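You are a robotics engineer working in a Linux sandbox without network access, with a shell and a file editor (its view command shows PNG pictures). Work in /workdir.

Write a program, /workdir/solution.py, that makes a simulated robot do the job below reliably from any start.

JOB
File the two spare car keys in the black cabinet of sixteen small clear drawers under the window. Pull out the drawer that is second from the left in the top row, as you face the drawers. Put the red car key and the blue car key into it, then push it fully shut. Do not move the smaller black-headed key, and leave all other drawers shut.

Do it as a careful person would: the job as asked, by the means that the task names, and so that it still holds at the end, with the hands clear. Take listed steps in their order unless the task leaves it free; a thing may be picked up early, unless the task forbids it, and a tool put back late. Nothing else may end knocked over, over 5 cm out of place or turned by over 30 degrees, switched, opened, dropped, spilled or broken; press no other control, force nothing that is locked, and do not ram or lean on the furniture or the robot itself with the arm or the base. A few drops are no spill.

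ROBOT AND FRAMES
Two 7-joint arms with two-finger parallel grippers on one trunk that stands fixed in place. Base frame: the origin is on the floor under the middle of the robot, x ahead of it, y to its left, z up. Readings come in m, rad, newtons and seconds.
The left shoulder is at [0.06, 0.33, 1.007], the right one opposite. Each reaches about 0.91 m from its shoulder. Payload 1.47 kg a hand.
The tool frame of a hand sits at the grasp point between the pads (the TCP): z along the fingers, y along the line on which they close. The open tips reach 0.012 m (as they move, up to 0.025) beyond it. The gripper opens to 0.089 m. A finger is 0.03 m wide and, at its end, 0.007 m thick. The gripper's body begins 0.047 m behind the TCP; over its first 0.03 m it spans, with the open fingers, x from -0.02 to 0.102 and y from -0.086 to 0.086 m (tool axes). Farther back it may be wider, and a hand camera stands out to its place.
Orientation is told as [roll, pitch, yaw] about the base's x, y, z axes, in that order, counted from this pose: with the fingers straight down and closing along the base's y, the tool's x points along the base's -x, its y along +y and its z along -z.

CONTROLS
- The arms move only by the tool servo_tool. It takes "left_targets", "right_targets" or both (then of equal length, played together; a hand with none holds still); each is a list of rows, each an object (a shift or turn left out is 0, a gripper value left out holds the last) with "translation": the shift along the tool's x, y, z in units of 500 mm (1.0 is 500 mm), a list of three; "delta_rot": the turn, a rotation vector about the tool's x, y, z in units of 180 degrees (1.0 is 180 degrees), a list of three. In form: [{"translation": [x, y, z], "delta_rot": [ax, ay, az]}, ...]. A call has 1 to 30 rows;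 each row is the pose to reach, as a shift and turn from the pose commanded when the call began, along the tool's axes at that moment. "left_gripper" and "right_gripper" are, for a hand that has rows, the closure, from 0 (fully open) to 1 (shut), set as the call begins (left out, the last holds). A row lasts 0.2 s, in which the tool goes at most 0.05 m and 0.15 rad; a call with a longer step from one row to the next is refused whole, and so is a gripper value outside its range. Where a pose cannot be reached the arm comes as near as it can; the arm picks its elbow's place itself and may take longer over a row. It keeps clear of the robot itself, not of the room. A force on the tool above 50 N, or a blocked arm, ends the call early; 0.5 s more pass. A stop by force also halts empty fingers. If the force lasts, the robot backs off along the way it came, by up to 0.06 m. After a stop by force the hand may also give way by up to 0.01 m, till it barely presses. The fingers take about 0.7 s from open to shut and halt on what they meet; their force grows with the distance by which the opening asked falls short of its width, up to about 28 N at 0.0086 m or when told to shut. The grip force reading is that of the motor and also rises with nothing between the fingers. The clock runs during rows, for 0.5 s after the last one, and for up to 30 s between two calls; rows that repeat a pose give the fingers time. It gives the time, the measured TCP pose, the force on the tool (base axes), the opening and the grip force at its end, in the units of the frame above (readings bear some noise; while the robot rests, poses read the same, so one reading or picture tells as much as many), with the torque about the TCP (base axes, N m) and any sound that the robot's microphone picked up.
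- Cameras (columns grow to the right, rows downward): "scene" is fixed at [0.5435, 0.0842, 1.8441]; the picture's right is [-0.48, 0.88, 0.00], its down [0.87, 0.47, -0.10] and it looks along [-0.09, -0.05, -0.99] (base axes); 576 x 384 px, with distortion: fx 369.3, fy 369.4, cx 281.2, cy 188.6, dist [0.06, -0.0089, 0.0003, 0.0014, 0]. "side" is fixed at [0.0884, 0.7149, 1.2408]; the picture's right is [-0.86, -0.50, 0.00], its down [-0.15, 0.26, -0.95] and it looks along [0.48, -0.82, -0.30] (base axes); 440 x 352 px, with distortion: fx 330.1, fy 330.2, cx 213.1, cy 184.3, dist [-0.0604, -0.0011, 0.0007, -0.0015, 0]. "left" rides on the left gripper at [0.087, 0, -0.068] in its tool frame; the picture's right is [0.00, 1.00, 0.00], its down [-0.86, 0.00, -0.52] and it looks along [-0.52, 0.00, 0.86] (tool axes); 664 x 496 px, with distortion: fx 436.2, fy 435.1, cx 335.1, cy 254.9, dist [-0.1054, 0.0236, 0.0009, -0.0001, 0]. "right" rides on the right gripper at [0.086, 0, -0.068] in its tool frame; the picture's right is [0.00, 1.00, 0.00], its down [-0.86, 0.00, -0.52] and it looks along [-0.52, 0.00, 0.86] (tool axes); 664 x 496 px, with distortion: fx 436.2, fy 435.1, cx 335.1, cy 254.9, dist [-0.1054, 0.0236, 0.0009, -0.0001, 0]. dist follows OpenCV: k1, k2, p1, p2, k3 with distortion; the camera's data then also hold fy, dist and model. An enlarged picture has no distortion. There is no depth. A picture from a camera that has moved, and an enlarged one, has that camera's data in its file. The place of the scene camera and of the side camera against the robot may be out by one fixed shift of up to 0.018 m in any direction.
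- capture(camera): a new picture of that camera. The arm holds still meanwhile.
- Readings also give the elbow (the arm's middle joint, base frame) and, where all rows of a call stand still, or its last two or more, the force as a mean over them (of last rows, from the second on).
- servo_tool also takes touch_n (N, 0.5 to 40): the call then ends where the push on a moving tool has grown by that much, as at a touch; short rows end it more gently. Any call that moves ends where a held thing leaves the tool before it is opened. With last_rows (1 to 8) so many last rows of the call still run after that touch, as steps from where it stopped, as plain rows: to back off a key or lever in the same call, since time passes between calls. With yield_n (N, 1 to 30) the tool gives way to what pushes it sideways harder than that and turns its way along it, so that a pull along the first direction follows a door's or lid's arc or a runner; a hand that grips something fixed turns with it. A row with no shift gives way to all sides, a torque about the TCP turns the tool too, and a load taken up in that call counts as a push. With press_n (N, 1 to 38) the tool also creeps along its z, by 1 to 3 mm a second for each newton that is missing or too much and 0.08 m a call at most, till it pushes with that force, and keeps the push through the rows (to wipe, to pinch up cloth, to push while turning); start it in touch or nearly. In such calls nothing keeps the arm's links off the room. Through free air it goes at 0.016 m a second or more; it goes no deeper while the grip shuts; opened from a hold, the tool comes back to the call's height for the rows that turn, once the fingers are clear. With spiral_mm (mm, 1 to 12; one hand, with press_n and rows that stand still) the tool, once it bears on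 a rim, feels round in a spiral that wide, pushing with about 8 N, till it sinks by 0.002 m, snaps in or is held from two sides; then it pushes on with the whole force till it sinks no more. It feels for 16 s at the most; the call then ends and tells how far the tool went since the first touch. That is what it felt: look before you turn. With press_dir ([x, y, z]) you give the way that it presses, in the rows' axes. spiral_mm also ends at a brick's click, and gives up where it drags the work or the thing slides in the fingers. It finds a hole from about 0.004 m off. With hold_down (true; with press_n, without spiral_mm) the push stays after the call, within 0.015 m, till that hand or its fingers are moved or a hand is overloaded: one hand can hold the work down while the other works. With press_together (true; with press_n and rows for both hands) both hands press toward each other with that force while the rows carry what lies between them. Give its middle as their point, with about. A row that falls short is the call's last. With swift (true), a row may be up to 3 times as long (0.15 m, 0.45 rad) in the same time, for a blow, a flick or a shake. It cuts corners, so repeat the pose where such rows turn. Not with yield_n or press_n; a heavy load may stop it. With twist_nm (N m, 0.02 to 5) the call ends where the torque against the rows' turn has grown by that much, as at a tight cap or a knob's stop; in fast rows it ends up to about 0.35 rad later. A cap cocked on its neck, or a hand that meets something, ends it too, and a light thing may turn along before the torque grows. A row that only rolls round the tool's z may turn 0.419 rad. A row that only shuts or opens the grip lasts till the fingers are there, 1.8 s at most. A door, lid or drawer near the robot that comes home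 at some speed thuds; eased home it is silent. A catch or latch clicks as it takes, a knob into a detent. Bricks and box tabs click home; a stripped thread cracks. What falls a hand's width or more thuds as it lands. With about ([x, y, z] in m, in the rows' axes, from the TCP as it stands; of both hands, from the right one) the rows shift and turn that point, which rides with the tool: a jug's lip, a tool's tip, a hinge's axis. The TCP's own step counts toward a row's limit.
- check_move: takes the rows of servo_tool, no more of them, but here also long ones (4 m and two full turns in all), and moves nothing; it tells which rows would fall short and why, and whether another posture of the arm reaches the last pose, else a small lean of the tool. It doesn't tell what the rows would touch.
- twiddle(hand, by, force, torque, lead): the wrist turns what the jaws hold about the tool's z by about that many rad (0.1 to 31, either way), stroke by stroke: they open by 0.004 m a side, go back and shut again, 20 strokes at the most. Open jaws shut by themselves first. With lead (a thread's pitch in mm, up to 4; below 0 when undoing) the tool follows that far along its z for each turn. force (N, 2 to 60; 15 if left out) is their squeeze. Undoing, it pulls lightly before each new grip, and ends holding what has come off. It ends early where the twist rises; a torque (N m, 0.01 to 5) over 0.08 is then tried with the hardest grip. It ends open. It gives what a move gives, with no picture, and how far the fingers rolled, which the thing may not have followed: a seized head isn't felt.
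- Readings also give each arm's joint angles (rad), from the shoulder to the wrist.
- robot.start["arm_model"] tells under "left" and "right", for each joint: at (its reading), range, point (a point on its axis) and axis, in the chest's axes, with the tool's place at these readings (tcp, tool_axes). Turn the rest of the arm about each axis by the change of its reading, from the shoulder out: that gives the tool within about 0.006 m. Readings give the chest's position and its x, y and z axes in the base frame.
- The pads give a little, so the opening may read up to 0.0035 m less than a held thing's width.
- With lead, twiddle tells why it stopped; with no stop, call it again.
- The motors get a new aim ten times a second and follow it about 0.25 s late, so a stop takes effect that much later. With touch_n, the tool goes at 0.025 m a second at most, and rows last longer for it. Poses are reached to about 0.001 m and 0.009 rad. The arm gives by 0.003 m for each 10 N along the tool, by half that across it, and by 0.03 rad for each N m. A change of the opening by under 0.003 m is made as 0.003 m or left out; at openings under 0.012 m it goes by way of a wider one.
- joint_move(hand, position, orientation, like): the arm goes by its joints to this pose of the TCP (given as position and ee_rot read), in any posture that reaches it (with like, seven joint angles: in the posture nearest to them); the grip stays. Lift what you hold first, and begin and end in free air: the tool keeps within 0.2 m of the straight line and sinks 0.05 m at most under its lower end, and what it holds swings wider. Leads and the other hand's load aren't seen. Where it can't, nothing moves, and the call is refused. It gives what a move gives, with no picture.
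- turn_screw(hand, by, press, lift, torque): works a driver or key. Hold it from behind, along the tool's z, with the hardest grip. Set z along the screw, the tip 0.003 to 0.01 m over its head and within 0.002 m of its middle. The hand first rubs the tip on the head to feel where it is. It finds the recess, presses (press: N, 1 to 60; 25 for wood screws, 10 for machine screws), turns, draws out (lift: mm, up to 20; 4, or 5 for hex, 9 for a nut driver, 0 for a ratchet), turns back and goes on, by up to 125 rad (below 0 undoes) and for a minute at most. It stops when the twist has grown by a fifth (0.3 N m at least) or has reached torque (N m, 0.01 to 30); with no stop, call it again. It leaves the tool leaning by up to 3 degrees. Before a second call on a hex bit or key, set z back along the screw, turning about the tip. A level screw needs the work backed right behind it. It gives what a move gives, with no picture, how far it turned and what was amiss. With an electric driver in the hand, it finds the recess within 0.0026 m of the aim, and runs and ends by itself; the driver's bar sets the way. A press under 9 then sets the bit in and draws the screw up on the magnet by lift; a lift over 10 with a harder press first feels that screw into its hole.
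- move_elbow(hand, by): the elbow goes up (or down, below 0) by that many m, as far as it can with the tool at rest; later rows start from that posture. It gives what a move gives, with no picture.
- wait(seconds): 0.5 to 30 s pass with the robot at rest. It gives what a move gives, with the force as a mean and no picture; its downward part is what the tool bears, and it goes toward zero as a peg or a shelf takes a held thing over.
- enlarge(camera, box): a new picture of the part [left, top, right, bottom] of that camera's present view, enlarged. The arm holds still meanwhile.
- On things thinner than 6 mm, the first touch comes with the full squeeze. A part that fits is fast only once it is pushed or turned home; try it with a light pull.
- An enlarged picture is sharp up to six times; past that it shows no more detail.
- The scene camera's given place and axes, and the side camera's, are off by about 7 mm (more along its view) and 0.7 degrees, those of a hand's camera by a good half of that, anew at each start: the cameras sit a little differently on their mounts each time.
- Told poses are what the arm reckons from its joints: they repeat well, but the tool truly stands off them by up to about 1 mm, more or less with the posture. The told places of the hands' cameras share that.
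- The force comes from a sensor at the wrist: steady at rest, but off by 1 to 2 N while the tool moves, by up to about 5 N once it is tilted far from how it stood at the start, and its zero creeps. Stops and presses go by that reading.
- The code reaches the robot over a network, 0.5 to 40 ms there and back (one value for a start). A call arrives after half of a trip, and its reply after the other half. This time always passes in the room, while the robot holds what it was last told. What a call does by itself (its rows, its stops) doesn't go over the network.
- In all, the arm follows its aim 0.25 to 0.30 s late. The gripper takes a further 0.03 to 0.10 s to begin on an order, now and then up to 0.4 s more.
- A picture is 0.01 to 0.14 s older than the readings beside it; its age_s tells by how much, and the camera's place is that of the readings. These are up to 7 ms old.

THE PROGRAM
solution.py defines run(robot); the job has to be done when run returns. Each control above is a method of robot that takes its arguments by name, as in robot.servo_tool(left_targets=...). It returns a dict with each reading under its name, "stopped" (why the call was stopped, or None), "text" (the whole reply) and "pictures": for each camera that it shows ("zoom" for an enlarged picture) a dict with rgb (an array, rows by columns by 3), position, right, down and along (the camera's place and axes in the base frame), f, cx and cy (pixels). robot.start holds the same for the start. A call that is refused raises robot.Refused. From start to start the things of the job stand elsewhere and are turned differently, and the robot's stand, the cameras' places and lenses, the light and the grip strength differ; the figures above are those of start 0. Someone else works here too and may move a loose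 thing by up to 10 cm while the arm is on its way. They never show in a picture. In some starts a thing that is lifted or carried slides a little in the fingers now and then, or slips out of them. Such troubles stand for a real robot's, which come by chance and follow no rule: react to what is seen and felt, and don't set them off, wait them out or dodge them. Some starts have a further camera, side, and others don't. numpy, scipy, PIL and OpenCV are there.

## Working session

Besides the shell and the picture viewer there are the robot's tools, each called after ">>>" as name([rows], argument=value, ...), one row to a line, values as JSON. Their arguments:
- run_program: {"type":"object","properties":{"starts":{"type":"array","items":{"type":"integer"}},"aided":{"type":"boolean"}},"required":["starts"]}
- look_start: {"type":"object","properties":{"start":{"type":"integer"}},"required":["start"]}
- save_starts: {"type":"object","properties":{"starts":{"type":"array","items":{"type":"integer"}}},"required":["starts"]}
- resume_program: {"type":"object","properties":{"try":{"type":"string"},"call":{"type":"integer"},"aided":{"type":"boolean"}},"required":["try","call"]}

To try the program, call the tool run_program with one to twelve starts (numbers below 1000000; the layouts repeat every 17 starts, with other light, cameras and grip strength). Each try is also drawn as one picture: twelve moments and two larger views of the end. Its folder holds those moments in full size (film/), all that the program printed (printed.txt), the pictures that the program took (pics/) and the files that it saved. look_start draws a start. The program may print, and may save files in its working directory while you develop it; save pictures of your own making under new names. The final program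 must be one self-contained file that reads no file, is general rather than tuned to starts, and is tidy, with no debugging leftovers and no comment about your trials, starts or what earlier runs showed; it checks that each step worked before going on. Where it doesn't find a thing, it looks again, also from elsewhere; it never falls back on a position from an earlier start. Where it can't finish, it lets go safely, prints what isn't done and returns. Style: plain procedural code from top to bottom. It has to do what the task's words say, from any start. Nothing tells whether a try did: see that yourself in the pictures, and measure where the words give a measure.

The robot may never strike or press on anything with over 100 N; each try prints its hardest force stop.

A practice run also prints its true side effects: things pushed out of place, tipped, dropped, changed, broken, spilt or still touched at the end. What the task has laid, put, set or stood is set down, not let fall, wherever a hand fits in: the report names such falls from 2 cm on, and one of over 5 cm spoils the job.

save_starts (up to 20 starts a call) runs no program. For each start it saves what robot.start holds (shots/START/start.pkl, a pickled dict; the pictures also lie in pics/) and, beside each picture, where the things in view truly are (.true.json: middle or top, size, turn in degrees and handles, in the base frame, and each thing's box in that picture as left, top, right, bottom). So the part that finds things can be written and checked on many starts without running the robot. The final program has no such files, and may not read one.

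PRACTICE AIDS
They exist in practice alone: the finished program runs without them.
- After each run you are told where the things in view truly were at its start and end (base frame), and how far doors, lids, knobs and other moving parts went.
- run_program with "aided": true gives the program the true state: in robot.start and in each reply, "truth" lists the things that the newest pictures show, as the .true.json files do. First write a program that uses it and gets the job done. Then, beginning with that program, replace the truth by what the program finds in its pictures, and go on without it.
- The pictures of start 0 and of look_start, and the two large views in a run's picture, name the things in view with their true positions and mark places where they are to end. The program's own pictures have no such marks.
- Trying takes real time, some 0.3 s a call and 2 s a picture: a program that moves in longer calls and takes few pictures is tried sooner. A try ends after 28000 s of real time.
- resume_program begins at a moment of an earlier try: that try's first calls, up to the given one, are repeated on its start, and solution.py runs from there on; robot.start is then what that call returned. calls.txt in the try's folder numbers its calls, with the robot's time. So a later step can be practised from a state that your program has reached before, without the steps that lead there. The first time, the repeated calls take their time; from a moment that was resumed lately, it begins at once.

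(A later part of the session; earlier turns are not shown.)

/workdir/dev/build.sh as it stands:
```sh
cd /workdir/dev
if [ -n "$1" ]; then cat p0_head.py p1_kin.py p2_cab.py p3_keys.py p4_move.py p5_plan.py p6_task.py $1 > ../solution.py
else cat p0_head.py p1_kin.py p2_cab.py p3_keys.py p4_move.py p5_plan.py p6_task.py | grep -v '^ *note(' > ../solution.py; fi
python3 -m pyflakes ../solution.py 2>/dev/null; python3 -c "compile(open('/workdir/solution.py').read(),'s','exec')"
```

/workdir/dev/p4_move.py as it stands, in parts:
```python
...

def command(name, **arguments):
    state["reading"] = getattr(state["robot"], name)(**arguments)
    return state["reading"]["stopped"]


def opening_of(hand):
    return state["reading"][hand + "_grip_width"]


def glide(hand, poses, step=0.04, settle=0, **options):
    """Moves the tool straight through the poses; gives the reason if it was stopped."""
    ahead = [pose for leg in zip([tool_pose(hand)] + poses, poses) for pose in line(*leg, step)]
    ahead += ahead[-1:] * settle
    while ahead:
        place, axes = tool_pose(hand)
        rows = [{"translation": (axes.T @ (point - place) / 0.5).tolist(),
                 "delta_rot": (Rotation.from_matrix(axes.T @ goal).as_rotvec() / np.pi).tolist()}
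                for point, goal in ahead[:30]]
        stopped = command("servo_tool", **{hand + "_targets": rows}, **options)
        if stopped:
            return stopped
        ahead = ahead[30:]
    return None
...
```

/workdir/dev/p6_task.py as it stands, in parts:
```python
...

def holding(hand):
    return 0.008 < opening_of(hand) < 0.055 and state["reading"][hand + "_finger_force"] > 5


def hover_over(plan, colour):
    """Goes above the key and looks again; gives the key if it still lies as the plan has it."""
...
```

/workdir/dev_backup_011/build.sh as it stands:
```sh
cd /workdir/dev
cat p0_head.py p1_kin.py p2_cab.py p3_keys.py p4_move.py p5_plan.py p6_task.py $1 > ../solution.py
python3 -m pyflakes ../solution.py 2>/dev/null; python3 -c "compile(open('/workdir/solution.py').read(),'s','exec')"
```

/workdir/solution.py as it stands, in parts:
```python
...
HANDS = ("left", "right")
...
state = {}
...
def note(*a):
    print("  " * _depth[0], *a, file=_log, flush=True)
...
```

```bash
cd /workdir/dev; sed -i 's|return 0.008 < opening_of(hand) < 0.055 and|return 0.008 < opening_of(hand) < 0.06 and|' p6_task.py; sh build.sh; cd ..; wc -l solution.py; grep -n "note(\|open(\|pickle\|_log\|truth\|debug\|TODO" solution.py; grep -n "#" solution.py | grep -v "# -----"; grep -n "print" solution.py; awk 'length>120' solution.py | wc -l; sed -n '/^def is_in_drawer/,$p' solution.py; grep -c "left the tool" runs/015_start5014/calls.txt; sed -n 66,70p runs/015_start5014/calls.txt | cut -c1-200
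```

```text
1268 solution.py
20:# The cabinet and the furniture round it; a box is its lowest and its highest corner.
36:# The keys; their parts are boxes about the middle of the head, with x along the blade.
42:# The hand.
1257:    # Until the cabinet has been seen, only the table's height limits the arms.
1241:        print("Not done:", trouble)
1267:    print("In the drawer: %s." % (" and ".join(state["filed"]) or "no key"),
0
def is_in_drawer(colour):
    """Looks into the open drawer for the key; one seen through its clear floor shows too small."""
    hand = state["filer"]
    for target, dip in (((-0.05, DRAWER_Y, FLOOR_Z), 80), ((-0.06, DRAWER_Y, FLOOR_Z), 66)):
        if not reach(hand, viewpoint(target, 0, dip, 0.26)):
            continue
        set_opening(hand, FULL_OPENING)
        view = look(hand)
        for slopes, _ in outlines(view, colour, view["hidden"]):
            rim = np.array([ground_point(view, slope, FLOOR_Z + 0.012)[:2] for slope in slopes], np.float32)
            (x, y), size, _ = cv2.minAreaRect(rim)
            if -state["pulled"] < x < 0.03 and abs(y - state["drawer_y"]) < DRAWER_INSIDE / 2 and max(size) > 0.03:
                return True
    return False


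def sits_as_taken(grasp, colour):
    hand = grasp["hand"]
    view = camera_of(take_picture(hand), state["mounts"][hand], *read_pose(state["reading"], hand))
    return seat_error(view, colour, grasp["in_hand"]) < 0.007


def lower_into_drawer(grasp):
    """Lowers the key until it bears on something, lets go if that is low in the drawer, and comes back up."""
    hand, over = grasp["hand"], over_drawer(grasp)
    entered, near, floor = lowering_path(grasp, at_back=not state["filed"])
    if glide(hand, [entered, near], step=0.005, touch_n=3):
        shift(hand, 0.004 * np.sign(over[0] - tool_pose(hand)[0]) * [1, 0, 1])
    above = tool_pose(hand)
    if holding(hand):
        touched = shift(hand, (floor[0][2] - 0.008 - above[0][2]) * UP, step=0.002, touch_n=3)
        height = tool_pose(hand)[0][2] - floor[0][2]
        if touched and height < 0.034:
            if height < 0.007:
                shift(hand, 0.002 * UP)
            set_opening(hand, opening_of(hand) + 0.009)
        else:
            state["ready"] = False
    glide(hand, [above, raised(entered, max(0.0, above[0][2] - entered[0][2])), over], step=0.008)


def put_in_drawer(grasp, colour):
    """Carries the held key into the drawer; if it has slid or does not go in, back to the table."""
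    hand = grasp["hand"]
    _, low, high, over = carry_path(grasp, grasp["spot"])
    if not glide(hand, [low, high], step=0.035) and holding(hand):
        if sits_as_taken(grasp, colour) and not glide(hand, [over], step=0.03, settle=1) and holding(hand):
            lower_into_drawer(grasp)
        if holding(hand):
            glide(hand, [high, low], step=0.03)
    if holding(hand):
        lay_on_table(grasp, {"centre": np.append(grasp["spot"], HEAD[2] / 2), "yaw": -grasp["recipe"][0]})


def make_room(colour):
    """Brings the key, or else the car key next to it, to a better place; tells whether a way was found."""
    centre = state["keys"][colour]["centre"]
    near = [name for name, key in state["keys"].items()
            if name != colour and np.linalg.norm(key["centre"] - centre) < 0.1]
    for planner, mover in [(plan_move, move_key)] + [(plan_drag, drag_key)] * (not state["open"]):
        for name in [colour] + near:
            plan = planner(state["keys"][name], name)
            if plan:
                mover(plan, name)
                return True
    return False


def make_fileable(colour):
    """Finds the key and, if it lies awkwardly, lays it on a free spot; gives the grasp for filing it."""
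    for _ in range(12):
        if colour in state["keys"] or seek(colour):
            grasp = plan_filing(state["keys"][colour], colour)
            if grasp:
                return grasp
            if make_room(colour):
                continue
        if not state["open"]:
            break
        shut_drawer()
    raise Trouble("the %s key %s" % (colour, "cannot be taken" if colour in state["keys"] else "was not found"))


def file_key(colour):
    for _ in range(16):
        grasp = make_fileable(colour)
        if not state["ready"]:
            open_drawer()
        grasp = pick(grasp, colour)
        if grasp:
            put_in_drawer(grasp, colour)
            if is_in_drawer(colour):
                state["filed"].append(colour)
                return
    raise Trouble("the %s key could not be put into the drawer" % colour)


# ---------------------------------------------------------------- the job

def attempt(step, *arguments):
    """Runs a step and tells whether it worked; if not, says why and sets down what is held."""
    try:
        step(*arguments)
        return True
    except (Trouble, ValueError, state["robot"].Refused) as trouble:
        print("Not done:", trouble)
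    for hand in filter(holding, HANDS):
        shift(hand, -tool_pose(hand)[0][2] * UP, step=0.005, touch_n=3)
        let_go(hand, 0.01)
    return False


def prepare():
    locate_cabinet()
    choose_filer()


def run(robot):
    state.clear()
    state.update(robot=robot, reading=robot.start, arms=robot.start["arm_model"],
                 chest=np.array(robot.start["chest position"], float), parked=dict.fromkeys(HANDS, False))
    # Until the cabinet has been seen, only the table's height limits the arms.
    state.update(origin=np.array([BEYOND_REACH, 0.0, TABLE_HEIGHT]), axes=np.eye(3))
    state.update(keys={}, small=None, filed=[], unreached=[], open=False, ready=False, pulled=0.0, drawer_y=DRAWER_Y)
    if attempt(prepare):
        for colour in [colour for colour in COLOURS if attempt(make_fileable, colour)]:
            attempt(file_key, colour)
        if state["open"]:
            attempt(shut_drawer)
    for hand in HANDS:
        attempt(park, hand)
    print("In the drawer: %s." % (" and ".join(state["filed"]) or "no key"),
          "The drawer is %s." % ("open" if state["open"] else "shut"))
0
66 106.0 s servo_tool
67 107.8 s servo_tool
68 110.4 s servo_tool
69 111.9 s joint_move
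70 113.5 s servo_tool
```

```bash
cd /workdir/dev; python3 - <<'EOF'
def sub(f, a, b):
    s=open(f).read()
    assert s.count(a)==1, (f,a,s.count(a))
    open(f,'w').write(s.replace(a,b))
sub('p6_task.py','''def holding(hand):
    return 0.008 < opening_of(hand) < 0.06 and state["reading"][hand + "_finger_force"] > 5


''','')
sub('p4_move.py','''def command(name, **arguments):
    state["reading"] = getattr(state["robot"], name)(**arguments)
    return state["reading"]["stopped"]


def opening_of(hand):
    return state["reading"][hand + "_grip_width"]
''','''def opening_of(hand):
    return state["reading"][hand + "_grip_width"]


def holding(hand):
    return 0.008 < opening_of(hand) < 0.06 and state["reading"][hand + "_finger_force"] > 5


def command(name, **arguments):
    """Calls a control and keeps its reading; gives the reason if it was stopped."""
    gripping = [hand for hand in HANDS if holding(hand) and hand + "_gripper" not in arguments]
    state["reading"] = getattr(state["robot"], name)(**arguments)
    for hand in gripping:
        if not holding(hand):
            print("The %s hand lost its hold." % hand)
    return state["reading"]["stopped"]
''')
EOF
sh build.sh; cd ..; grep -c "note(" solution.py; md5sum solution.py; cp solution.py dev/final_candidate.py
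```

```text
0
0b1f67d9f60b050eb90caed0f70d57ef  solution.py
```

>>> run_program(starts=[70006,70007,70008,70009,70010,70011,70012,70013,70014,70015,70016,70017])

```text
start 70006: the program ran to its end; ended at 159 s after 95 calls; force stops 0; side effects: none; picture: runs/016_start70006/film.png
truly, at the start (base frame, m): top second sundries cabinet drawer middle [0.81, 0.059, 0.958], slid to 0.0 (shut 0.0, open 0.125); car key middle [0.362, 0.118, 0.716], turned -60.0 degrees; top second sundries cabinet drawer inside top [0.811, 0.059, 0.941], turned -90.0 degrees; car key middle [0.504, -0.016, 0.716], turned -151.0 degrees
truly, at the end (base frame, m): top second sundries cabinet drawer middle [0.81, 0.059, 0.958], slid to -0.0 (shut 0.0, open 0.125); car key middle [0.833, 0.058, 0.947], turned 0.0 degrees; car key middle [0.789, 0.058, 0.96], turned 180.0 degrees
truly, parts that move: top second sundries cabinet drawer slides from 0 (shut) to 125 (open) mm: 0 at the start, 0 to 124.8 on the way, -0 at the end; top right sundries cabinet drawer slides from 0 (shut) to 125 (open) mm: 0 at the start, 0 to 0 on the way, 0 at the end; top third sundries cabinet drawer slides from 0 (shut) to 125 (open) mm: 0 at the start, 0 to 0 on the way, 0 at the end; second right sundries cabinet drawer slides from 0 (shut) to 125 (open) mm: 0 at the start, 0 to 0 on the way, 0 at the end; second third sundries cabinet drawer slides from 0 (shut) to 125 (open) mm: 0 at the start, 0 to 0 on the way, 0 at the end; second second sundries cabinet drawer slides from 0 (shut) to 125 (open) mm: 0 at the start, 0 to 0 on the way, 0 at the end; third right sundries cabinet drawer slides from 0 (shut) to 125 (open) mm: 0 at the start, 0 to 0 on the way,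 0 at the end; third third sundries cabinet drawer slides from 0 (shut) to 125 (open) mm: 0 at the start, 0 to 0 on the way, 0 at the end
In the drawer: red and blue. The drawer is shut.

start 70007: the program ran to its end; ended at 191 s after 117 calls; force stops 0; side effects: none; picture: runs/016_start70007/film.png
truly, at the start (base frame, m): top second sundries cabinet drawer middle [0.86, 0.109, 0.958], slid to 0.0 (shut 0.0, open 0.125); car key middle [0.561, 0.063, 0.716], turned -33.0 degrees; top second sundries cabinet drawer inside top [0.861, 0.109, 0.941], turned -90.0 degrees; car key middle [0.719, -0.007, 0.716], turned 108.0 degrees
truly, at the end (base frame, m): top second sundries cabinet drawer middle [0.86, 0.109, 0.958], slid to -0.0 (shut 0.0, open 0.125); car key middle [0.879, 0.109, 0.947], turned 1.0 degrees; car key middle [0.835, 0.109, 0.96], turned -179.0 degrees
truly, parts that move: top second sundries cabinet drawer slides from 0 (shut) to 125 (open) mm: 0 at the start, 0 to 124.7 on the way, -0 at the end; top third sundries cabinet drawer slides from 0 (shut) to 125 (open) mm: 0 at the start, 0 to 0 on the way, 0 at the end; top right sundries cabinet drawer slides from 0 (shut) to 125 (open) mm: 0 at the start, 0 to 0 on the way, 0 at the end; second third sundries cabinet drawer slides from 0 (shut) to 125 (open) mm: 0 at the start, 0 to 0 on the way, 0 at the end; second right sundries cabinet drawer slides from 0 (shut) to 125 (open) mm: 0 at the start, 0 to 0 on the way, 0 at the end; second second sundries cabinet drawer slides from 0 (shut) to 125 (open) mm: 0 at the start, 0 to 0 on the way, 0 at the end; third third sundries cabinet drawer slides from 0 (shut) to 125 (open) mm: 0 at the start, 0 to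 0 on the way, 0 at the end; third right sundries cabinet drawer slides from 0 (shut) to 125 (open) mm: 0 at the start, 0 to 0 on the way, 0 at the end
In the drawer: red and blue. The drawer is shut.

start 70008: the program ran to its end; ended at 157 s after 96 calls; force stops 0; side effects: none; picture: runs/016_start70008/film.png
truly, at the start (base frame, m): top second sundries cabinet drawer middle [0.86, 0.009, 0.958], slid to 0.0 (shut 0.0, open 0.125); car key middle [0.727, -0.143, 0.716], turned -9.0 degrees; top second sundries cabinet drawer inside top [0.861, 0.009, 0.941], turned -90.0 degrees; car key middle [0.511, -0.196, 0.716], turned -46.0 degrees
truly, at the end (base frame, m): top second sundries cabinet drawer middle [0.86, 0.009, 0.958], slid to -0.0 (shut 0.0, open 0.125); car key middle [0.884, 0.008, 0.947], turned 0.0 degrees; car key middle [0.861, 0.008, 0.96], turned 0.0 degrees
truly, parts that move: top second sundries cabinet drawer slides from 0 (shut) to 125 (open) mm: 0 at the start, 0 to 124.8 on the way, -0 at the end; top third sundries cabinet drawer slides from 0 (shut) to 125 (open) mm: 0 at the start, 0 to 0 on the way, 0 at the end; top right sundries cabinet drawer slides from 0 (shut) to 125 (open) mm: 0 at the start, 0 to 0 on the way, 0 at the end; second third sundries cabinet drawer slides from 0 (shut) to 125 (open) mm: 0 at the start, 0 to 0 on the way, 0 at the end; second right sundries cabinet drawer slides from 0 (shut) to 125 (open) mm: 0 at the start, 0 to 0 on the way, 0 at the end; second second sundries cabinet drawer slides from 0 (shut) to 125 (open) mm: 0 at the start, 0 to 0 on the way, 0 at the end; third third sundries cabinet drawer slides from 0 (shut) to 125 (open) mm: 0 at the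 start, 0 to 0 on the way, 0 at the end; third right sundries cabinet drawer slides from 0 (shut) to 125 (open) mm: 0 at the start, 0 to 0 on the way, 0 at the end
In the drawer: red and blue. The drawer is shut.

start 70009: the program ran to its end; ended at 284 s after 200 calls; force stops 0; side effects: none; picture: runs/016_start70009/film.png
truly, at the start (base frame, m): top second sundries cabinet drawer middle [0.86, 0.059, 0.958], slid to 0.0 (shut 0.0, open 0.125); car key middle [0.634, 0.121, 0.716], turned 114.0 degrees; top second sundries cabinet drawer inside top [0.861, 0.059, 0.941], turned -90.0 degrees; car key middle [0.62, -0.208, 0.716], turned 8.0 degrees
truly, at the end (base frame, m): top second sundries cabinet drawer middle [0.86, 0.059, 0.958], slid to -0.0 (shut 0.0, open 0.125); car key middle [0.869, 0.059, 0.948], turned 180.0 degrees; car key middle [0.856, 0.057, 0.954], turned 0.0 degrees
truly, parts that move: top second sundries cabinet drawer slides from 0 (shut) to 125 (open) mm: 0 at the start, 0 to 124.8 on the way, -0 at the end; top third sundries cabinet drawer slides from 0 (shut) to 125 (open) mm: 0 at the start, 0 to 0 on the way, 0 at the end; top right sundries cabinet drawer slides from 0 (shut) to 125 (open) mm: 0 at the start, 0 to 0 on the way, 0 at the end; second third sundries cabinet drawer slides from 0 (shut) to 125 (open) mm: 0 at the start, 0 to 0 on the way, 0 at the end; second right sundries cabinet drawer slides from 0 (shut) to 125 (open) mm: 0 at the start, 0 to 0 on the way, 0 at the end; second second sundries cabinet drawer slides from 0 (shut) to 125 (open) mm: 0 at the start, 0 to 0 on the way, 0 at the end; third third sundries cabinet drawer slides from 0 (shut) to 125 (open)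 mm: 0 at the start, 0 to 0 on the way, 0 at the end; third right sundries cabinet drawer slides from 0 (shut) to 125 (open) mm: 0 at the start, 0 to 0 on the way, 0 at the end
The left hand lost its hold.
The left hand lost its hold.
The left hand lost its hold.
In the drawer: red and blue. The drawer is shut.

start 70010: the program ran to its end; ended at 160 s after 95 calls; force stops 0; side effects: none; picture: runs/016_start70010/film.png
truly, at the start (base frame, m): top second sundries cabinet drawer middle [0.86, 0.109, 0.958], slid to 0.0 (shut 0.0, open 0.125); car key middle [0.561, -0.022, 0.716], turned -67.0 degrees; top second sundries cabinet drawer inside top [0.861, 0.109, 0.941], turned -90.0 degrees; car key middle [0.543, 0.085, 0.716], turned -174.0 degrees
truly, at the end (base frame, m): top second sundries cabinet drawer middle [0.86, 0.109, 0.958], slid to -0.0 (shut 0.0, open 0.125); car key middle [0.881, 0.109, 0.947], turned 0.0 degrees; car key middle [0.837, 0.109, 0.96], turned -180.0 degrees
truly, parts that move: top second sundries cabinet drawer slides from 0 (shut) to 125 (open) mm: 0 at the start, 0 to 124.8 on the way, -0 at the end; top right sundries cabinet drawer slides from 0 (shut) to 125 (open) mm: 0 at the start, 0 to 0 on the way, 0 at the end; top third sundries cabinet drawer slides from 0 (shut) to 125 (open) mm: 0 at the start, 0 to 0 on the way, 0 at the end; second right sundries cabinet drawer slides from 0 (shut) to 125 (open) mm: 0 at the start, 0 to 0 on the way, 0 at the end; second third sundries cabinet drawer slides from 0 (shut) to 125 (open) mm: 0 at the start, 0 to 0 on the way, 0 at the end; second second sundries cabinet drawer slides from 0 (shut) to 125 (open) mm: 0 at the start, 0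 to 0 on the way, 0 at the end; third right sundries cabinet drawer slides from 0 (shut) to 125 (open) mm: 0 at the start, 0 to 0 on the way, 0 at the end; third third sundries cabinet drawer slides from 0 (shut) to 125 (open) mm: 0 at the start, 0 to 0 on the way, 0 at the end
In the drawer: red and blue. The drawer is shut.

start 70011: the program ran to its end; ended at 170 s after 109 calls; force stops 0; side effects: none; picture: runs/016_start70011/film.png
truly, at the start (base frame, m): top second sundries cabinet drawer middle [0.76, -0.041, 0.958], slid to 0.0 (shut 0.0, open 0.125); car key middle [0.539, 0.083, 0.716], turned -146.0 degrees; top second sundries cabinet drawer inside top [0.761, -0.041, 0.941], turned -90.0 degrees; car key middle [0.528, -0.155, 0.716], turned 5.0 degrees
truly, at the end (base frame, m): top second sundries cabinet drawer middle [0.76, -0.041, 0.958], slid to -0.0 (shut 0.0, open 0.125); car key middle [0.763, -0.041, 0.948], turned -179.0 degrees; top second sundries cabinet drawer inside top [0.762, -0.041, 0.941], turned -90.0 degrees; car key middle [0.737, -0.041, 0.952], turned 1.0 degrees
truly, parts that move: top second sundries cabinet drawer slides from 0 (shut) to 125 (open) mm: 0 at the start, 0 to 119.9 on the way, -0 at the end; top right sundries cabinet drawer slides from 0 (shut) to 125 (open) mm: 0 at the start, 0 to 0 on the way, 0 at the end; top third sundries cabinet drawer slides from 0 (shut) to 125 (open) mm: 0 at the start, 0 to 0 on the way, 0 at the end; second right sundries cabinet drawer slides from 0 (shut) to 125 (open) mm: 0 at the start, 0 to 0 on the way, 0 at the end; second third sundries cabinet drawer slides from 0 (shut) to 125 (open) mm: 0 at the start, 0 to 0 on the way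, 0 at the end; second second sundries cabinet drawer slides from 0 (shut) to 125 (open) mm: 0 at the start, 0 to 0 on the way, 0 at the end; third right sundries cabinet drawer slides from 0 (shut) to 125 (open) mm: 0 at the start, 0 to 0 on the way, 0 at the end; third third sundries cabinet drawer slides from 0 (shut) to 125 (open) mm: 0 at the start, 0 to 0 on the way, 0 at the end
In the drawer: red and blue. The drawer is shut.

start 70012: the program ran to its end; ended at 188 s after 113 calls; force stops 0; side effects: none; picture: runs/016_start70012/film.png
truly, at the start (base frame, m): top second sundries cabinet drawer middle [0.76, 0.059, 0.958], slid to 0.0 (shut 0.0, open 0.125); car key middle [0.589, 0.011, 0.716], turned -83.0 degrees; car key middle [0.512, -0.152, 0.716], turned 121.0 degrees
truly, at the end (base frame, m): top second sundries cabinet drawer middle [0.76, 0.059, 0.958], slid to 0.0 (shut 0.0, open 0.125); car key middle [0.783, 0.059, 0.947], turned 0.0 degrees; car key middle [0.738, 0.059, 0.96], turned 180.0 degrees
truly, parts that move: top second sundries cabinet drawer slides from 0 (shut) to 125 (open) mm: 0 at the start, 0 to 124.8 on the way, 0 at the end; top right sundries cabinet drawer slides from 0 (shut) to 125 (open) mm: 0 at the start, 0 to 0 on the way, 0 at the end; top third sundries cabinet drawer slides from 0 (shut) to 125 (open) mm: 0 at the start, 0 to 0 on the way, 0 at the end; second right sundries cabinet drawer slides from 0 (shut) to 125 (open) mm: 0 at the start, 0 to 0 on the way, 0 at the end; second third sundries cabinet drawer slides from 0 (shut) to 125 (open) mm: 0 at the start, 0 to 0 on the way, 0 at the end; second second sundries cabinet drawer slides from 0 (shut) to 125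 (open) mm: 0 at the start, 0 to 0 on the way, 0 at the end; third right sundries cabinet drawer slides from 0 (shut) to 125 (open) mm: 0 at the start, 0 to 0 on the way, 0 at the end; third third sundries cabinet drawer slides from 0 (shut) to 125 (open) mm: 0 at the start, 0 to 0 on the way, 0 at the end
In the drawer: red and blue. The drawer is shut.

start 70013: the program ran to its end; ended at 182 s after 113 calls; force stops 0; side effects: none; picture: runs/016_start70013/film.png
truly, at the start (base frame, m): top second sundries cabinet drawer middle [0.81, 0.059, 0.958], slid to 0.0 (shut 0.0, open 0.125); car key middle [0.659, 0.203, 0.716], turned -137.0 degrees; top second sundries cabinet drawer inside top [0.811, 0.059, 0.941], turned -90.0 degrees; car key middle [0.49, -0.115, 0.716], turned 139.0 degrees
truly, at the end (base frame, m): top second sundries cabinet drawer middle [0.81, 0.059, 0.958], slid to -0.0 (shut 0.0, open 0.125); car key middle [0.814, 0.058, 0.947], turned 180.0 degrees; car key middle [0.785, 0.057, 0.955], turned -179.0 degrees
truly, parts that move: top second sundries cabinet drawer slides from 0 (shut) to 125 (open) mm: 0 at the start, 0 to 119.6 on the way, -0 at the end; top right sundries cabinet drawer slides from 0 (shut) to 125 (open) mm: 0 at the start, 0 to 0 on the way, 0 at the end; top third sundries cabinet drawer slides from 0 (shut) to 125 (open) mm: 0 at the start, 0 to 0 on the way, 0 at the end; second right sundries cabinet drawer slides from 0 (shut) to 125 (open) mm: 0 at the start, 0 to 0 on the way, 0 at the end; second third sundries cabinet drawer slides from 0 (shut) to 125 (open) mm: 0 at the start, 0 to 0 on the way, 0 at the end; second second sundries cabinet drawer slides from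 0 (shut) to 125 (open) mm: 0 at the start, 0 to 0 on the way, 0 at the end; third right sundries cabinet drawer slides from 0 (shut) to 125 (open) mm: 0 at the start, 0 to 0 on the way, 0 at the end; third third sundries cabinet drawer slides from 0 (shut) to 125 (open) mm: 0 at the start, 0 to 0 on the way, 0 at the end
In the drawer: red and blue. The drawer is shut.

start 70014: the program ran to its end; ended at 189 s after 120 calls; force stops 0; side effects: none; picture: runs/016_start70014/film.png
truly, at the start (base frame, m): top second sundries cabinet drawer middle [0.86, 0.109, 0.958], slid to 0.0 (shut 0.0, open 0.125); car key middle [0.456, 0.265, 0.716], turned 95.0 degrees; top second sundries cabinet drawer inside top [0.861, 0.109, 0.941], turned -90.0 degrees; car key middle [0.681, -0.1, 0.716], turned 10.0 degrees
truly, at the end (base frame, m): top second sundries cabinet drawer middle [0.86, 0.109, 0.958], slid to -0.0 (shut 0.0, open 0.125); car key middle [0.871, 0.111, 0.948], turned 180.0 degrees; car key middle [0.856, 0.109, 0.954], turned 0.0 degrees
truly, parts that move: top second sundries cabinet drawer slides from 0 (shut) to 125 (open) mm: 0 at the start, 0 to 124.8 on the way, -0 at the end; top third sundries cabinet drawer slides from 0 (shut) to 125 (open) mm: 0 at the start, 0 to 0 on the way, 0 at the end; top right sundries cabinet drawer slides from 0 (shut) to 125 (open) mm: 0 at the start, 0 to 0 on the way, 0 at the end; second third sundries cabinet drawer slides from 0 (shut) to 125 (open) mm: 0 at the start, 0 to 0 on the way, 0 at the end; second right sundries cabinet drawer slides from 0 (shut) to 125 (open) mm: 0 at the start, 0 to 0 on the way, 0 at the end; second second sundries cabinet drawer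 slides from 0 (shut) to 125 (open) mm: 0 at the start, 0 to 0 on the way, 0 at the end; third third sundries cabinet drawer slides from 0 (shut) to 125 (open) mm: 0 at the start, 0 to 0 on the way, 0 at the end; third right sundries cabinet drawer slides from 0 (shut) to 125 (open) mm: 0 at the start, 0 to 0 on the way, 0 at the end
The left hand lost its hold.
In the drawer: red and blue. The drawer is shut.

start 70015: the program ran to its end; ended at 180 s after 110 calls; force stops 0; side effects: none; picture: runs/016_start70015/film.png
truly, at the start (base frame, m): top second sundries cabinet drawer middle [0.81, 0.009, 0.958], slid to 0.0 (shut 0.0, open 0.125); car key middle [0.582, 0.111, 0.716], turned -171.0 degrees; top second sundries cabinet drawer inside top [0.811, 0.009, 0.941], turned -90.0 degrees; car key middle [0.547, -0.102, 0.716], turned 171.0 degrees
truly, at the end (base frame, m): top second sundries cabinet drawer middle [0.81, 0.009, 0.958], slid to -0.0 (shut 0.0, open 0.125); car key middle [0.819, 0.008, 0.947], turned 179.0 degrees; car key middle [0.787, 0.008, 0.955], turned -180.0 degrees
truly, parts that move: top second sundries cabinet drawer slides from 0 (shut) to 125 (open) mm: 0 at the start, 0 to 124.8 on the way, -0 at the end; top right sundries cabinet drawer slides from 0 (shut) to 125 (open) mm: 0 at the start, 0 to 0 on the way, 0 at the end; top third sundries cabinet drawer slides from 0 (shut) to 125 (open) mm: 0 at the start, 0 to 0 on the way, 0 at the end; second right sundries cabinet drawer slides from 0 (shut) to 125 (open) mm: 0 at the start, 0 to 0 on the way, 0 at the end; second third sundries cabinet drawer slides from 0 (shut) to 125 (open) mm: 0 at the start, 0 to 0 on the way, 0 at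 the end; second second sundries cabinet drawer slides from 0 (shut) to 125 (open) mm: 0 at the start, 0 to 0 on the way, 0 at the end; third right sundries cabinet drawer slides from 0 (shut) to 125 (open) mm: 0 at the start, 0 to 0 on the way, 0 at the end; third third sundries cabinet drawer slides from 0 (shut) to 125 (open) mm: 0 at the start, 0 to 0 on the way, 0 at the end
In the drawer: red and blue. The drawer is shut.

start 70016: the program ran to its end; ended at 187 s after 114 calls; force stops 0; side effects: none; picture: runs/016_start70016/film.png
truly, at the start (base frame, m): top second sundries cabinet drawer middle [0.86, 0.009, 0.958], slid to 0.0 (shut 0.0, open 0.125); car key middle [0.609, -0.088, 0.716], turned 54.0 degrees; top second sundries cabinet drawer inside top [0.861, 0.009, 0.941], turned -90.0 degrees; car key middle [0.727, -0.026, 0.716], turned -10.0 degrees
truly, at the end (base frame, m): top second sundries cabinet drawer middle [0.86, 0.009, 0.958], slid to -0.0 (shut 0.0, open 0.125); car key middle [0.871, 0.009, 0.947], turned 0.0 degrees; car key middle [0.859, 0.008, 0.96], turned 0.0 degrees
truly, parts that move: top second sundries cabinet drawer slides from 0 (shut) to 125 (open) mm: 0 at the start, 0 to 124.8 on the way, -0 at the end; top right sundries cabinet drawer slides from 0 (shut) to 125 (open) mm: 0 at the start, 0 to 0 on the way, 0 at the end; top third sundries cabinet drawer slides from 0 (shut) to 125 (open) mm: 0 at the start, 0 to 0 on the way, 0 at the end; second right sundries cabinet drawer slides from 0 (shut) to 125 (open) mm: 0 at the start, 0 to 0 on the way, 0 at the end; second third sundries cabinet drawer slides from 0 (shut) to 125 (open) mm: 0 at the start, 0 to 0 on the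 way, 0 at the end; second second sundries cabinet drawer slides from 0 (shut) to 125 (open) mm: 0 at the start, 0 to 0 on the way, 0 at the end; third right sundries cabinet drawer slides from 0 (shut) to 125 (open) mm: 0 at the start, 0 to 0 on the way, 0 at the end; third third sundries cabinet drawer slides from 0 (shut) to 125 (open) mm: 0 at the start, 0 to 0 on the way, 0 at the end
In the drawer: red and blue. The drawer is shut.

start 70017: the program ran to its end; ended at 153 s after 93 calls; force stops 0; side effects: none; picture: runs/016_start70017/film.png
truly, at the start (base frame, m): top second sundries cabinet drawer middle [0.91, 0.059, 0.958], slid to 0.0 (shut 0.0, open 0.125); car key middle [0.478, 0.201, 0.716], turned 169.0 degrees; top second sundries cabinet drawer inside top [0.911, 0.059, 0.941], turned -90.0 degrees; car key middle [0.636, 0.014, 0.716], turned -165.0 degrees
truly, at the end (base frame, m): top second sundries cabinet drawer middle [0.91, 0.059, 0.958], slid to -0.0 (shut 0.0, open 0.125); car key middle [0.916, 0.058, 0.947], turned -179.0 degrees; car key middle [0.879, 0.059, 0.955], turned -179.0 degrees
truly, parts that move: top second sundries cabinet drawer slides from 0 (shut) to 125 (open) mm: 0 at the start, 0 to 124.8 on the way, -0 at the end; top right sundries cabinet drawer slides from 0 (shut) to 125 (open) mm: 0 at the start, 0 to 0 on the way, 0 at the end; top third sundries cabinet drawer slides from 0 (shut) to 125 (open) mm: 0 at the start, 0 to 0 on the way, 0 at the end; second right sundries cabinet drawer slides from 0 (shut) to 125 (open) mm: 0 at the start, 0 to 0 on the way, 0 at the end; second third sundries cabinet drawer slides from 0 (shut) to 125 (open) mm: 0 at the start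, 0 to 0 on the way, 0 at the end; second second sundries cabinet drawer slides from 0 (shut) to 125 (open) mm: 0 at the start, 0 to 0 on the way, 0 at the end; third right sundries cabinet drawer slides from 0 (shut) to 125 (open) mm: 0 at the start, 0 to 0 on the way, 0 at the end; third third sundries cabinet drawer slides from 0 (shut) to 125 (open) mm: 0 at the start, 0 to 0 on the way, 0 at the end
In the drawer: red and blue. The drawer is shut.
```

>>> run_program(starts=[70018,70019,70020,70021,70022])

```text
start 70018: the program ran to its end; ended at 186 s after 115 calls; force stops 0; side effects: none; picture: runs/017_start70018/film.png
truly, at the start (base frame, m): top second sundries cabinet drawer middle [0.81, 0.059, 0.958], slid to 0.0 (shut 0.0, open 0.125); car key middle [0.538, -0.014, 0.716], turned 174.0 degrees; car key middle [0.697, -0.098, 0.717], turned -23.0 degrees
truly, at the end (base frame, m): top second sundries cabinet drawer middle [0.81, 0.059, 0.958], slid to -0.0 (shut 0.0, open 0.125); car key middle [0.819, 0.059, 0.948], turned -179.0 degrees; car key middle [0.785, 0.059, 0.952], turned 1.0 degrees
truly, parts that move: top second sundries cabinet drawer slides from 0 (shut) to 125 (open) mm: 0 at the start, 0 to 124.8 on the way, -0 at the end; top right sundries cabinet drawer slides from 0 (shut) to 125 (open) mm: 0 at the start, 0 to 0 on the way, 0 at the end; top third sundries cabinet drawer slides from 0 (shut) to 125 (open) mm: 0 at the start, 0 to 0 on the way, 0 at the end; second right sundries cabinet drawer slides from 0 (shut) to 125 (open) mm: 0 at the start, 0 to 0 on the way, 0 at the end; second third sundries cabinet drawer slides from 0 (shut) to 125 (open) mm: 0 at the start, 0 to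 0 on the way, 0 at the end; second second sundries cabinet drawer slides from 0 (shut) to 125 (open) mm: 0 at the start, 0 to 0 on the way, 0 at the end; third right sundries cabinet drawer slides from 0 (shut) to 125 (open) mm: 0 at the start, 0 to 0 on the way, 0 at the end; third third sundries cabinet drawer slides from 0 (shut) to 125 (open) mm: 0 at the start, 0 to 0 on the way, 0 at the end
In the drawer: red and blue. The drawer is shut.

start 70019: the program ran to its end; ended at 220 s after 142 calls; force stops 0; side effects: none; picture: runs/017_start70019/film.png
truly, at the start (base frame, m): top second sundries cabinet drawer middle [0.91, -0.091, 0.958], slid to 0.0 (shut 0.0, open 0.125); car key middle [0.786, 0.057, 0.716], turned 101.0 degrees; top second sundries cabinet drawer inside top [0.912, -0.091, 0.941], turned -90.0 degrees; car key middle [0.743, -0.083, 0.716], turned 35.0 degrees
truly, at the end (base frame, m): top second sundries cabinet drawer middle [0.91, -0.091, 0.958], slid to -0.0 (shut 0.0, open 0.125); car key middle [0.916, -0.091, 0.948], turned -179.0 degrees; car key middle [0.901, -0.091, 0.954], turned 0.0 degrees
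truly, parts that move: top second sundries cabinet drawer slides from 0 (shut) to 125 (open) mm: 0 at the start, 0 to 124.8 on the way, -0 at the end; top third sundries cabinet drawer slides from 0 (shut) to 125 (open) mm: 0 at the start, 0 to 0 on the way, 0 at the end; top right sundries cabinet drawer slides from 0 (shut) to 125 (open) mm: 0 at the start, 0 to 0 on the way, 0 at the end; second third sundries cabinet drawer slides from 0 (shut) to 125 (open) mm: 0 at the start, 0 to 0 on the way, 0 at the end; second right sundries cabinet drawer slides from 0 (shut) to 125 (open) mm: 0 at the start, 0 to 0 on the way, 0 at the end; second second sundries cabinet drawer slides from 0 (shut) to 125 (open) mm: 0 at the start, 0 to 0 on the way, 0 at the end; top left sundries cabinet drawer slides from 0 (shut) to 125 (open) mm: 0 at the start, 0 to 0 on the way, 0 at the end; third third sundries cabinet drawer slides from 0 (shut) to 125 (open) mm: 0 at the start, 0 to 0 on the way, 0 at the end
In the drawer: red and blue. The drawer is shut.

start 70020: the program ran to its end; ended at 160 s after 96 calls; force stops 0; side effects: none; picture: runs/017_start70020/film.png
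truly, at the start (base frame, m): top second sundries cabinet drawer middle [0.86, 0.009, 0.958], slid to 0.0 (shut 0.0, open 0.125); car key middle [0.532, 0.066, 0.716], turned -44.0 degrees; top second sundries cabinet drawer inside top [0.861, 0.009, 0.941], turned -90.0 degrees; car key middle [0.439, -0.162, 0.716], turned 164.0 degrees
truly, at the end (base frame, m): top second sundries cabinet drawer middle [0.86, 0.009, 0.958], slid to -0.0 (shut 0.0, open 0.125); car key middle [0.881, 0.009, 0.947], turned 0.0 degrees; car key middle [0.837, 0.01, 0.96], turned 180.0 degrees
truly, parts that move: top second sundries cabinet drawer slides from 0 (shut) to 125 (open) mm: 0 at the start, 0 to 124.8 on the way, -0 at the end; top right sundries cabinet drawer slides from 0 (shut) to 125 (open) mm: 0 at the start, 0 to 0 on the way, 0 at the end; top third sundries cabinet drawer slides from 0 (shut) to 125 (open) mm: 0 at the start, 0 to 0 on the way, 0 at the end; second right sundries cabinet drawer slides from 0 (shut) to 125 (open) mm: 0 at the start, 0 to 0 on the way, 0 at the end; second third sundries cabinet drawer slides from 0 (shut) to 125 (open) mm: 0 at the start, 0 to 0 on the way, 0 at the end; second second sundries cabinet drawer slides from 0 (shut) to 125 (open) mm: 0 at the start, 0 to 0 on the way, 0 at the end; third right sundries cabinet drawer slides from 0 (shut) to 125 (open) mm: 0 at the start, 0 to 0 on the way, 0 at the end; third third sundries cabinet drawer slides from 0 (shut) to 125 (open) mm: 0 at the start, 0 to 0 on the way, 0 at the end
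In the drawer: red and blue. The drawer is shut.

start 70021: the program ran to its end; ended at 182 s after 111 calls; force stops 0; side effects: none; picture: runs/017_start70021/film.png
truly, at the start (base frame, m): top second sundries cabinet drawer middle [0.91, 0.059, 0.958], slid to 0.0 (shut 0.0, open 0.125); car key middle [0.684, 0.106, 0.716], turned 55.0 degrees; top second sundries cabinet drawer inside top [0.911, 0.059, 0.941], turned -90.0 degrees; car key middle [0.524, -0.188, 0.716], turned 87.0 degrees
truly, at the end (base frame, m): top second sundries cabinet drawer middle [0.91, 0.059, 0.958], slid to -0.0 (shut 0.0, open 0.125); car key middle [0.93, 0.059, 0.947], turned -1.0 degrees; car key middle [0.886, 0.06, 0.96], turned 180.0 degrees
truly, parts that move: top second sundries cabinet drawer slides from 0 (shut) to 125 (open) mm: 0 at the start, 0 to 124.8 on the way, -0 at the end; top right sundries cabinet drawer slides from 0 (shut) to 125 (open) mm: 0 at the start, 0 to 0 on the way, 0 at the end; top third sundries cabinet drawer slides from 0 (shut) to 125 (open) mm: 0 at the start, 0 to 0 on the way, 0 at the end; second right sundries cabinet drawer slides from 0 (shut) to 125 (open) mm: 0 at the start, 0 to 0 on the way, 0 at the end; second third sundries cabinet drawer slides from 0 (shut) to 125 (open) mm: 0 at the start, 0 to 0 on the way, 0 at the end; second second sundries cabinet drawer slides from 0 (shut) to 125 (open) mm: 0 at the start, 0 to 0 on the way, 0 at the end; third right sundries cabinet drawer slides from 0 (shut) to 125 (open) mm: 0 at the start, 0 to 0 on the way, 0 at the end; third third sundries cabinet drawer slides from 0 (shut) to 125 (open) mm: 0 at the start, 0 to 0 on the way, 0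 at the end
In the drawer: red and blue. The drawer is shut.

start 70022: the program ran to its end; ended at 204 s after 136 calls; force stops 0; side effects: none; picture: runs/017_start70022/film.png
truly, at the start (base frame, m): top second sundries cabinet drawer middle [0.86, 0.059, 0.958], slid to 0.0 (shut 0.0, open 0.125); car key middle [0.571, 0.22, 0.716], turned 170.0 degrees; top second sundries cabinet drawer inside top [0.861, 0.059, 0.941], turned -90.0 degrees; car key middle [0.618, -0.191, 0.716], turned 48.0 degrees
truly, at the end (base frame, m): top second sundries cabinet drawer middle [0.86, 0.059, 0.958], slid to -0.0 (shut 0.0, open 0.125); car key middle [0.869, 0.057, 0.948], turned 180.0 degrees; car key middle [0.852, 0.057, 0.953], turned 0.0 degrees
truly, parts that move: top second sundries cabinet drawer slides from 0 (shut) to 125 (open) mm: 0 at the start, 0 to 124.8 on the way, -0 at the end; top right sundries cabinet drawer slides from 0 (shut) to 125 (open) mm: 0 at the start, 0 to 0 on the way, 0 at the end; top third sundries cabinet drawer slides from 0 (shut) to 125 (open) mm: 0 at the start, 0 to 0 on the way, 0 at the end; second right sundries cabinet drawer slides from 0 (shut) to 125 (open) mm: 0 at the start, 0 to 0 on the way, 0 at the end; second third sundries cabinet drawer slides from 0 (shut) to 125 (open) mm: 0 at the start, 0 to 0 on the way, 0 at the end; second second sundries cabinet drawer slides from 0 (shut) to 125 (open) mm: 0 at the start, 0 to 0 on the way, 0 at the end; third right sundries cabinet drawer slides from 0 (shut) to 125 (open) mm: 0 at the start, 0 to 0 on the way, 0 at the end; third third sundries cabinet drawer slides from 0 (shut) to 125 (open) mm: 0 at the start, 0 to 0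 on the way, 0 at the end
The left hand lost its hold.
In the drawer: red and blue. The drawer is shut.
```

```bash
cd /workdir; ls runs/016_start70009/film | tr '\n' ' '; cat > dev/black.py <<'EOF'
import sys,glob,cv2,numpy as np,json
def blobs(im):
    g=cv2.GaussianBlur(im.astype(np.float32),(0,0),0.8); v=g.max(2)
    med=cv2.medianBlur(im,21).astype(np.float32); mv=med.max(2)
    tan=(med[...,2]>med[...,0]*1.25)&(med[...,1]>0.72*med[...,2])&(mv>70)
    m=((v<0.5*mv)&tan&(g[...,0]<1.5*g[...,2]+10)).astype(np.uint8)
    n,l,st,c=cv2.connectedComponentsWithStats(m)
    return [c[i] for i in range(1,n) if 25<st[i,4]<130 and max(st[i,2:4])<16]
tiles=[]
for r in sys.argv[1:]:
    F=sorted(f for f in glob.glob(r+'/film/*.*g') if cv2.imread(f).shape[1]==576)
    a,b=cv2.imread(F[0]),cv2.imread(F[-1])
    A,B=blobs(a),blobs(b)
    d=sorted((np.linalg.norm(p-q),tuple(q)) for p in A for q in B)
    print(r[-5:],len(A),len(B),['%.2f px'%x[0] for x in d[:1]],end=' | ')
    if d:
        x,y=map(int,d[0][1]); pad=lambda im:cv2.copyMakeBorder(im,40,40,40,40,0)[y+10:y+70,x+10:x+70]
        t=cv2.resize(np.hstack([pad(a),pad(b)]),None,fx=1.7,fy=1.7); cv2.putText(t,r[-5:],(2,12),0,0.4,(255,255,255)); tiles.append(cv2.copyMakeBorder(t,2,2,3,3,0))
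while len(tiles)%6: tiles.append(tiles[0]*0)
cv2.imwrite('/tmp/black.png',np.vstack([np.hstack(tiles[i:i+6]) for i in range(0,len(tiles),6)]))
EOF
python3 dev/black.py runs/016_* runs/017_*; md5sum solution.py runs/017_start70022/solution.py
```

```text
00_0s.png 01_24s.png 02_43s.png 03_66s.png 04_82s.png 05_99s.png 06_117s.png 07_140s.png 08_163s.png 09_205s.png 10_243s.png 11_284s.png 0b1f67d9f60b050eb90caed0f70d57ef  solution.py
0b1f67d9f60b050eb90caed0f70d57ef  runs/017_start70022/solution.pyTraceback (most recent call last):
  File "/workdir/dev/black.py", line 12, in <module>
    a,b=cv2.imread(F[0]),cv2.imread(F[-1])
                   ~^^^
IndexError: list index out of range
```

```bash
cd /workdir; python3 -c "
import cv2,glob
for r in sorted(glob.glob('runs/01[67]_*')): print(r[-5:],{cv2.imread(f).shape[:2] for f in glob.glob(r+'/film/*.png')},end=' ')"; sed -i 's| if cv2.imread(f).shape\[1\]==576||; s|if 25<st\[i,4\]<130 and max(st\[i,2:4\])<16|if 15<st[i,4]<260 and max(st[i,2:4])<22|; s|medianBlur(im,21)|medianBlur(im,31)|' dev/black.py; echo; python3 dev/black.py runs/016_* runs/017_*
```

```text
70006 {(400, 640)} 70007 {(400, 640)} 70008 {(400, 640)} 70009 {(400, 640)} 70010 {(400, 640)} 70011 {(400, 640)} 70012 {(400, 640)} 70013 {(400, 640)} 70014 {(400, 640)} 70015 {(400, 640)} 70016 {(400, 640)} 70017 {(400, 640)} 70018 {(400, 640)} 70019 {(400, 640)} 70020 {(400, 640)} 70021 {(400, 640)} 70022 {(400, 640)} 
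70006 6 12 ['0.17 px'] | 70007 11 6 ['0.09 px'] | 70008 11 9 ['0.06 px'] | 70009 4 5 ['0.00 px'] | 70010 6 6 ['0.04 px'] | 70011 9 8 ['0.00 px'] | 70012 6 6 ['0.09 px'] | 70013 4 3 ['0.13 px'] | 70014 1 4 ['94.61 px'] | 70015 8 9 ['0.05 px'] | 70016 6 6 ['0.12 px'] | 70017 5 6 ['0.05 px'] | 70018 16 12 ['0.00 px'] | 70019 9 6 ['0.00 px'] | 70020 9 8 ['0.05 px'] | 70021 10 10 ['0.00 px'] | 70022 11 7 ['0.10 px'] | 
```

View /tmp/black.png

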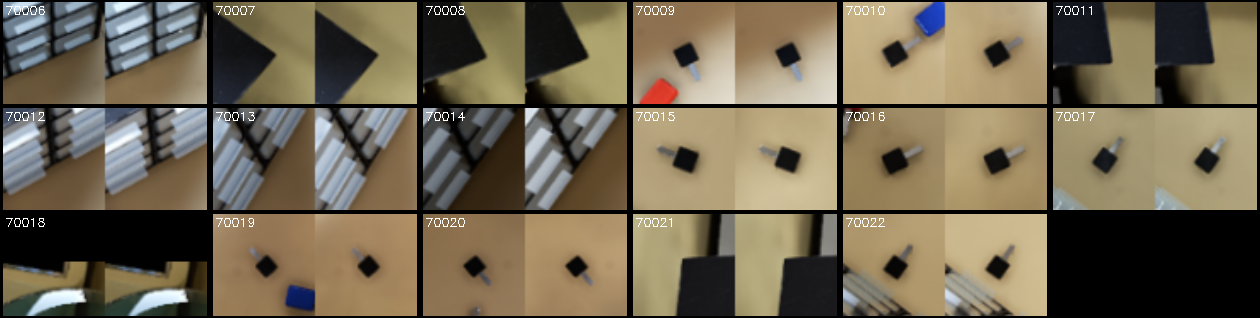

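```bash
cd /workdir; cat > dev/black.py <<'EOF'
import sys,glob,cv2,numpy as np
def score(im):
    v=cv2.GaussianBlur(im.astype(np.float32),(0,0),0.7).max(2)
    inner=cv2.dilate(v,cv2.getStructuringElement(cv2.MORPH_ELLIPSE,(5,5)))
    ring=np.array([np.roll(v,(int(round(13*np.sin(a))),int(round(13*np.cos(a)))),(0,1)) for a in np.linspace(0,2*np.pi,20,endpoint=False)])
    lo,hi=np.percentile(ring,[8,85],axis=0)
    return (lo-inner)/(hi+10)-0.7*(hi-lo)/(hi+10),v
def centre(v,x,y):
    p=v[y-10:y+11,x-10:x+11]; w=np.clip((np.percentile(p,75)+p.min())/2-p,0,None); Y,X=np.mgrid[:21,:21]
    return np.array([(w*X).sum(),(w*Y).sum()])/w.sum()
tiles=[]
for r in sys.argv[1:]:
    F=sorted(glob.glob(r+'/film/*.png')); a,b=cv2.imread(F[0]),cv2.imread(F[-1])
    s,vb=score(b); _,va=score(a); s[:35]=s[-35:]=-9; s[:,:35]=s[:,-35:]=-9
    y,x=np.unravel_index(s.argmax(),s.shape)
    print(r[-5:],'%.2f px'%np.linalg.norm(centre(va,x,y)-centre(vb,x,y)),end=' | ')
    t=cv2.resize(np.hstack([im[y-30:y+30,x-30:x+30] for im in (a,b)]),None,fx=1.7,fy=1.7); cv2.putText(t,r[-5:],(2,12),0,0.4,(255,255,255)); tiles.append(cv2.copyMakeBorder(t,2,2,3,3,0))
while len(tiles)%6: tiles.append(tiles[0]*0)
cv2.imwrite('/tmp/black.png',np.vstack([np.hstack(tiles[i:i+6]) for i in range(0,len(tiles),6)]))
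EOF
python3 dev/black.py runs/016_* runs/017_*
```

```text
70006 0.03 px | 70007 0.03 px | 70008 0.08 px | 70009 0.03 px | 70010 0.06 px | 70011 0.07 px | 70012 0.06 px | 70013 0.05 px | 70014 0.05 px | 70015 0.03 px | 70016 0.10 px | 70017 0.05 px | 70018 7.06 px | 70019 0.02 px | 70020 0.03 px | 70021 0.03 px | 70022 0.02 px | 
```

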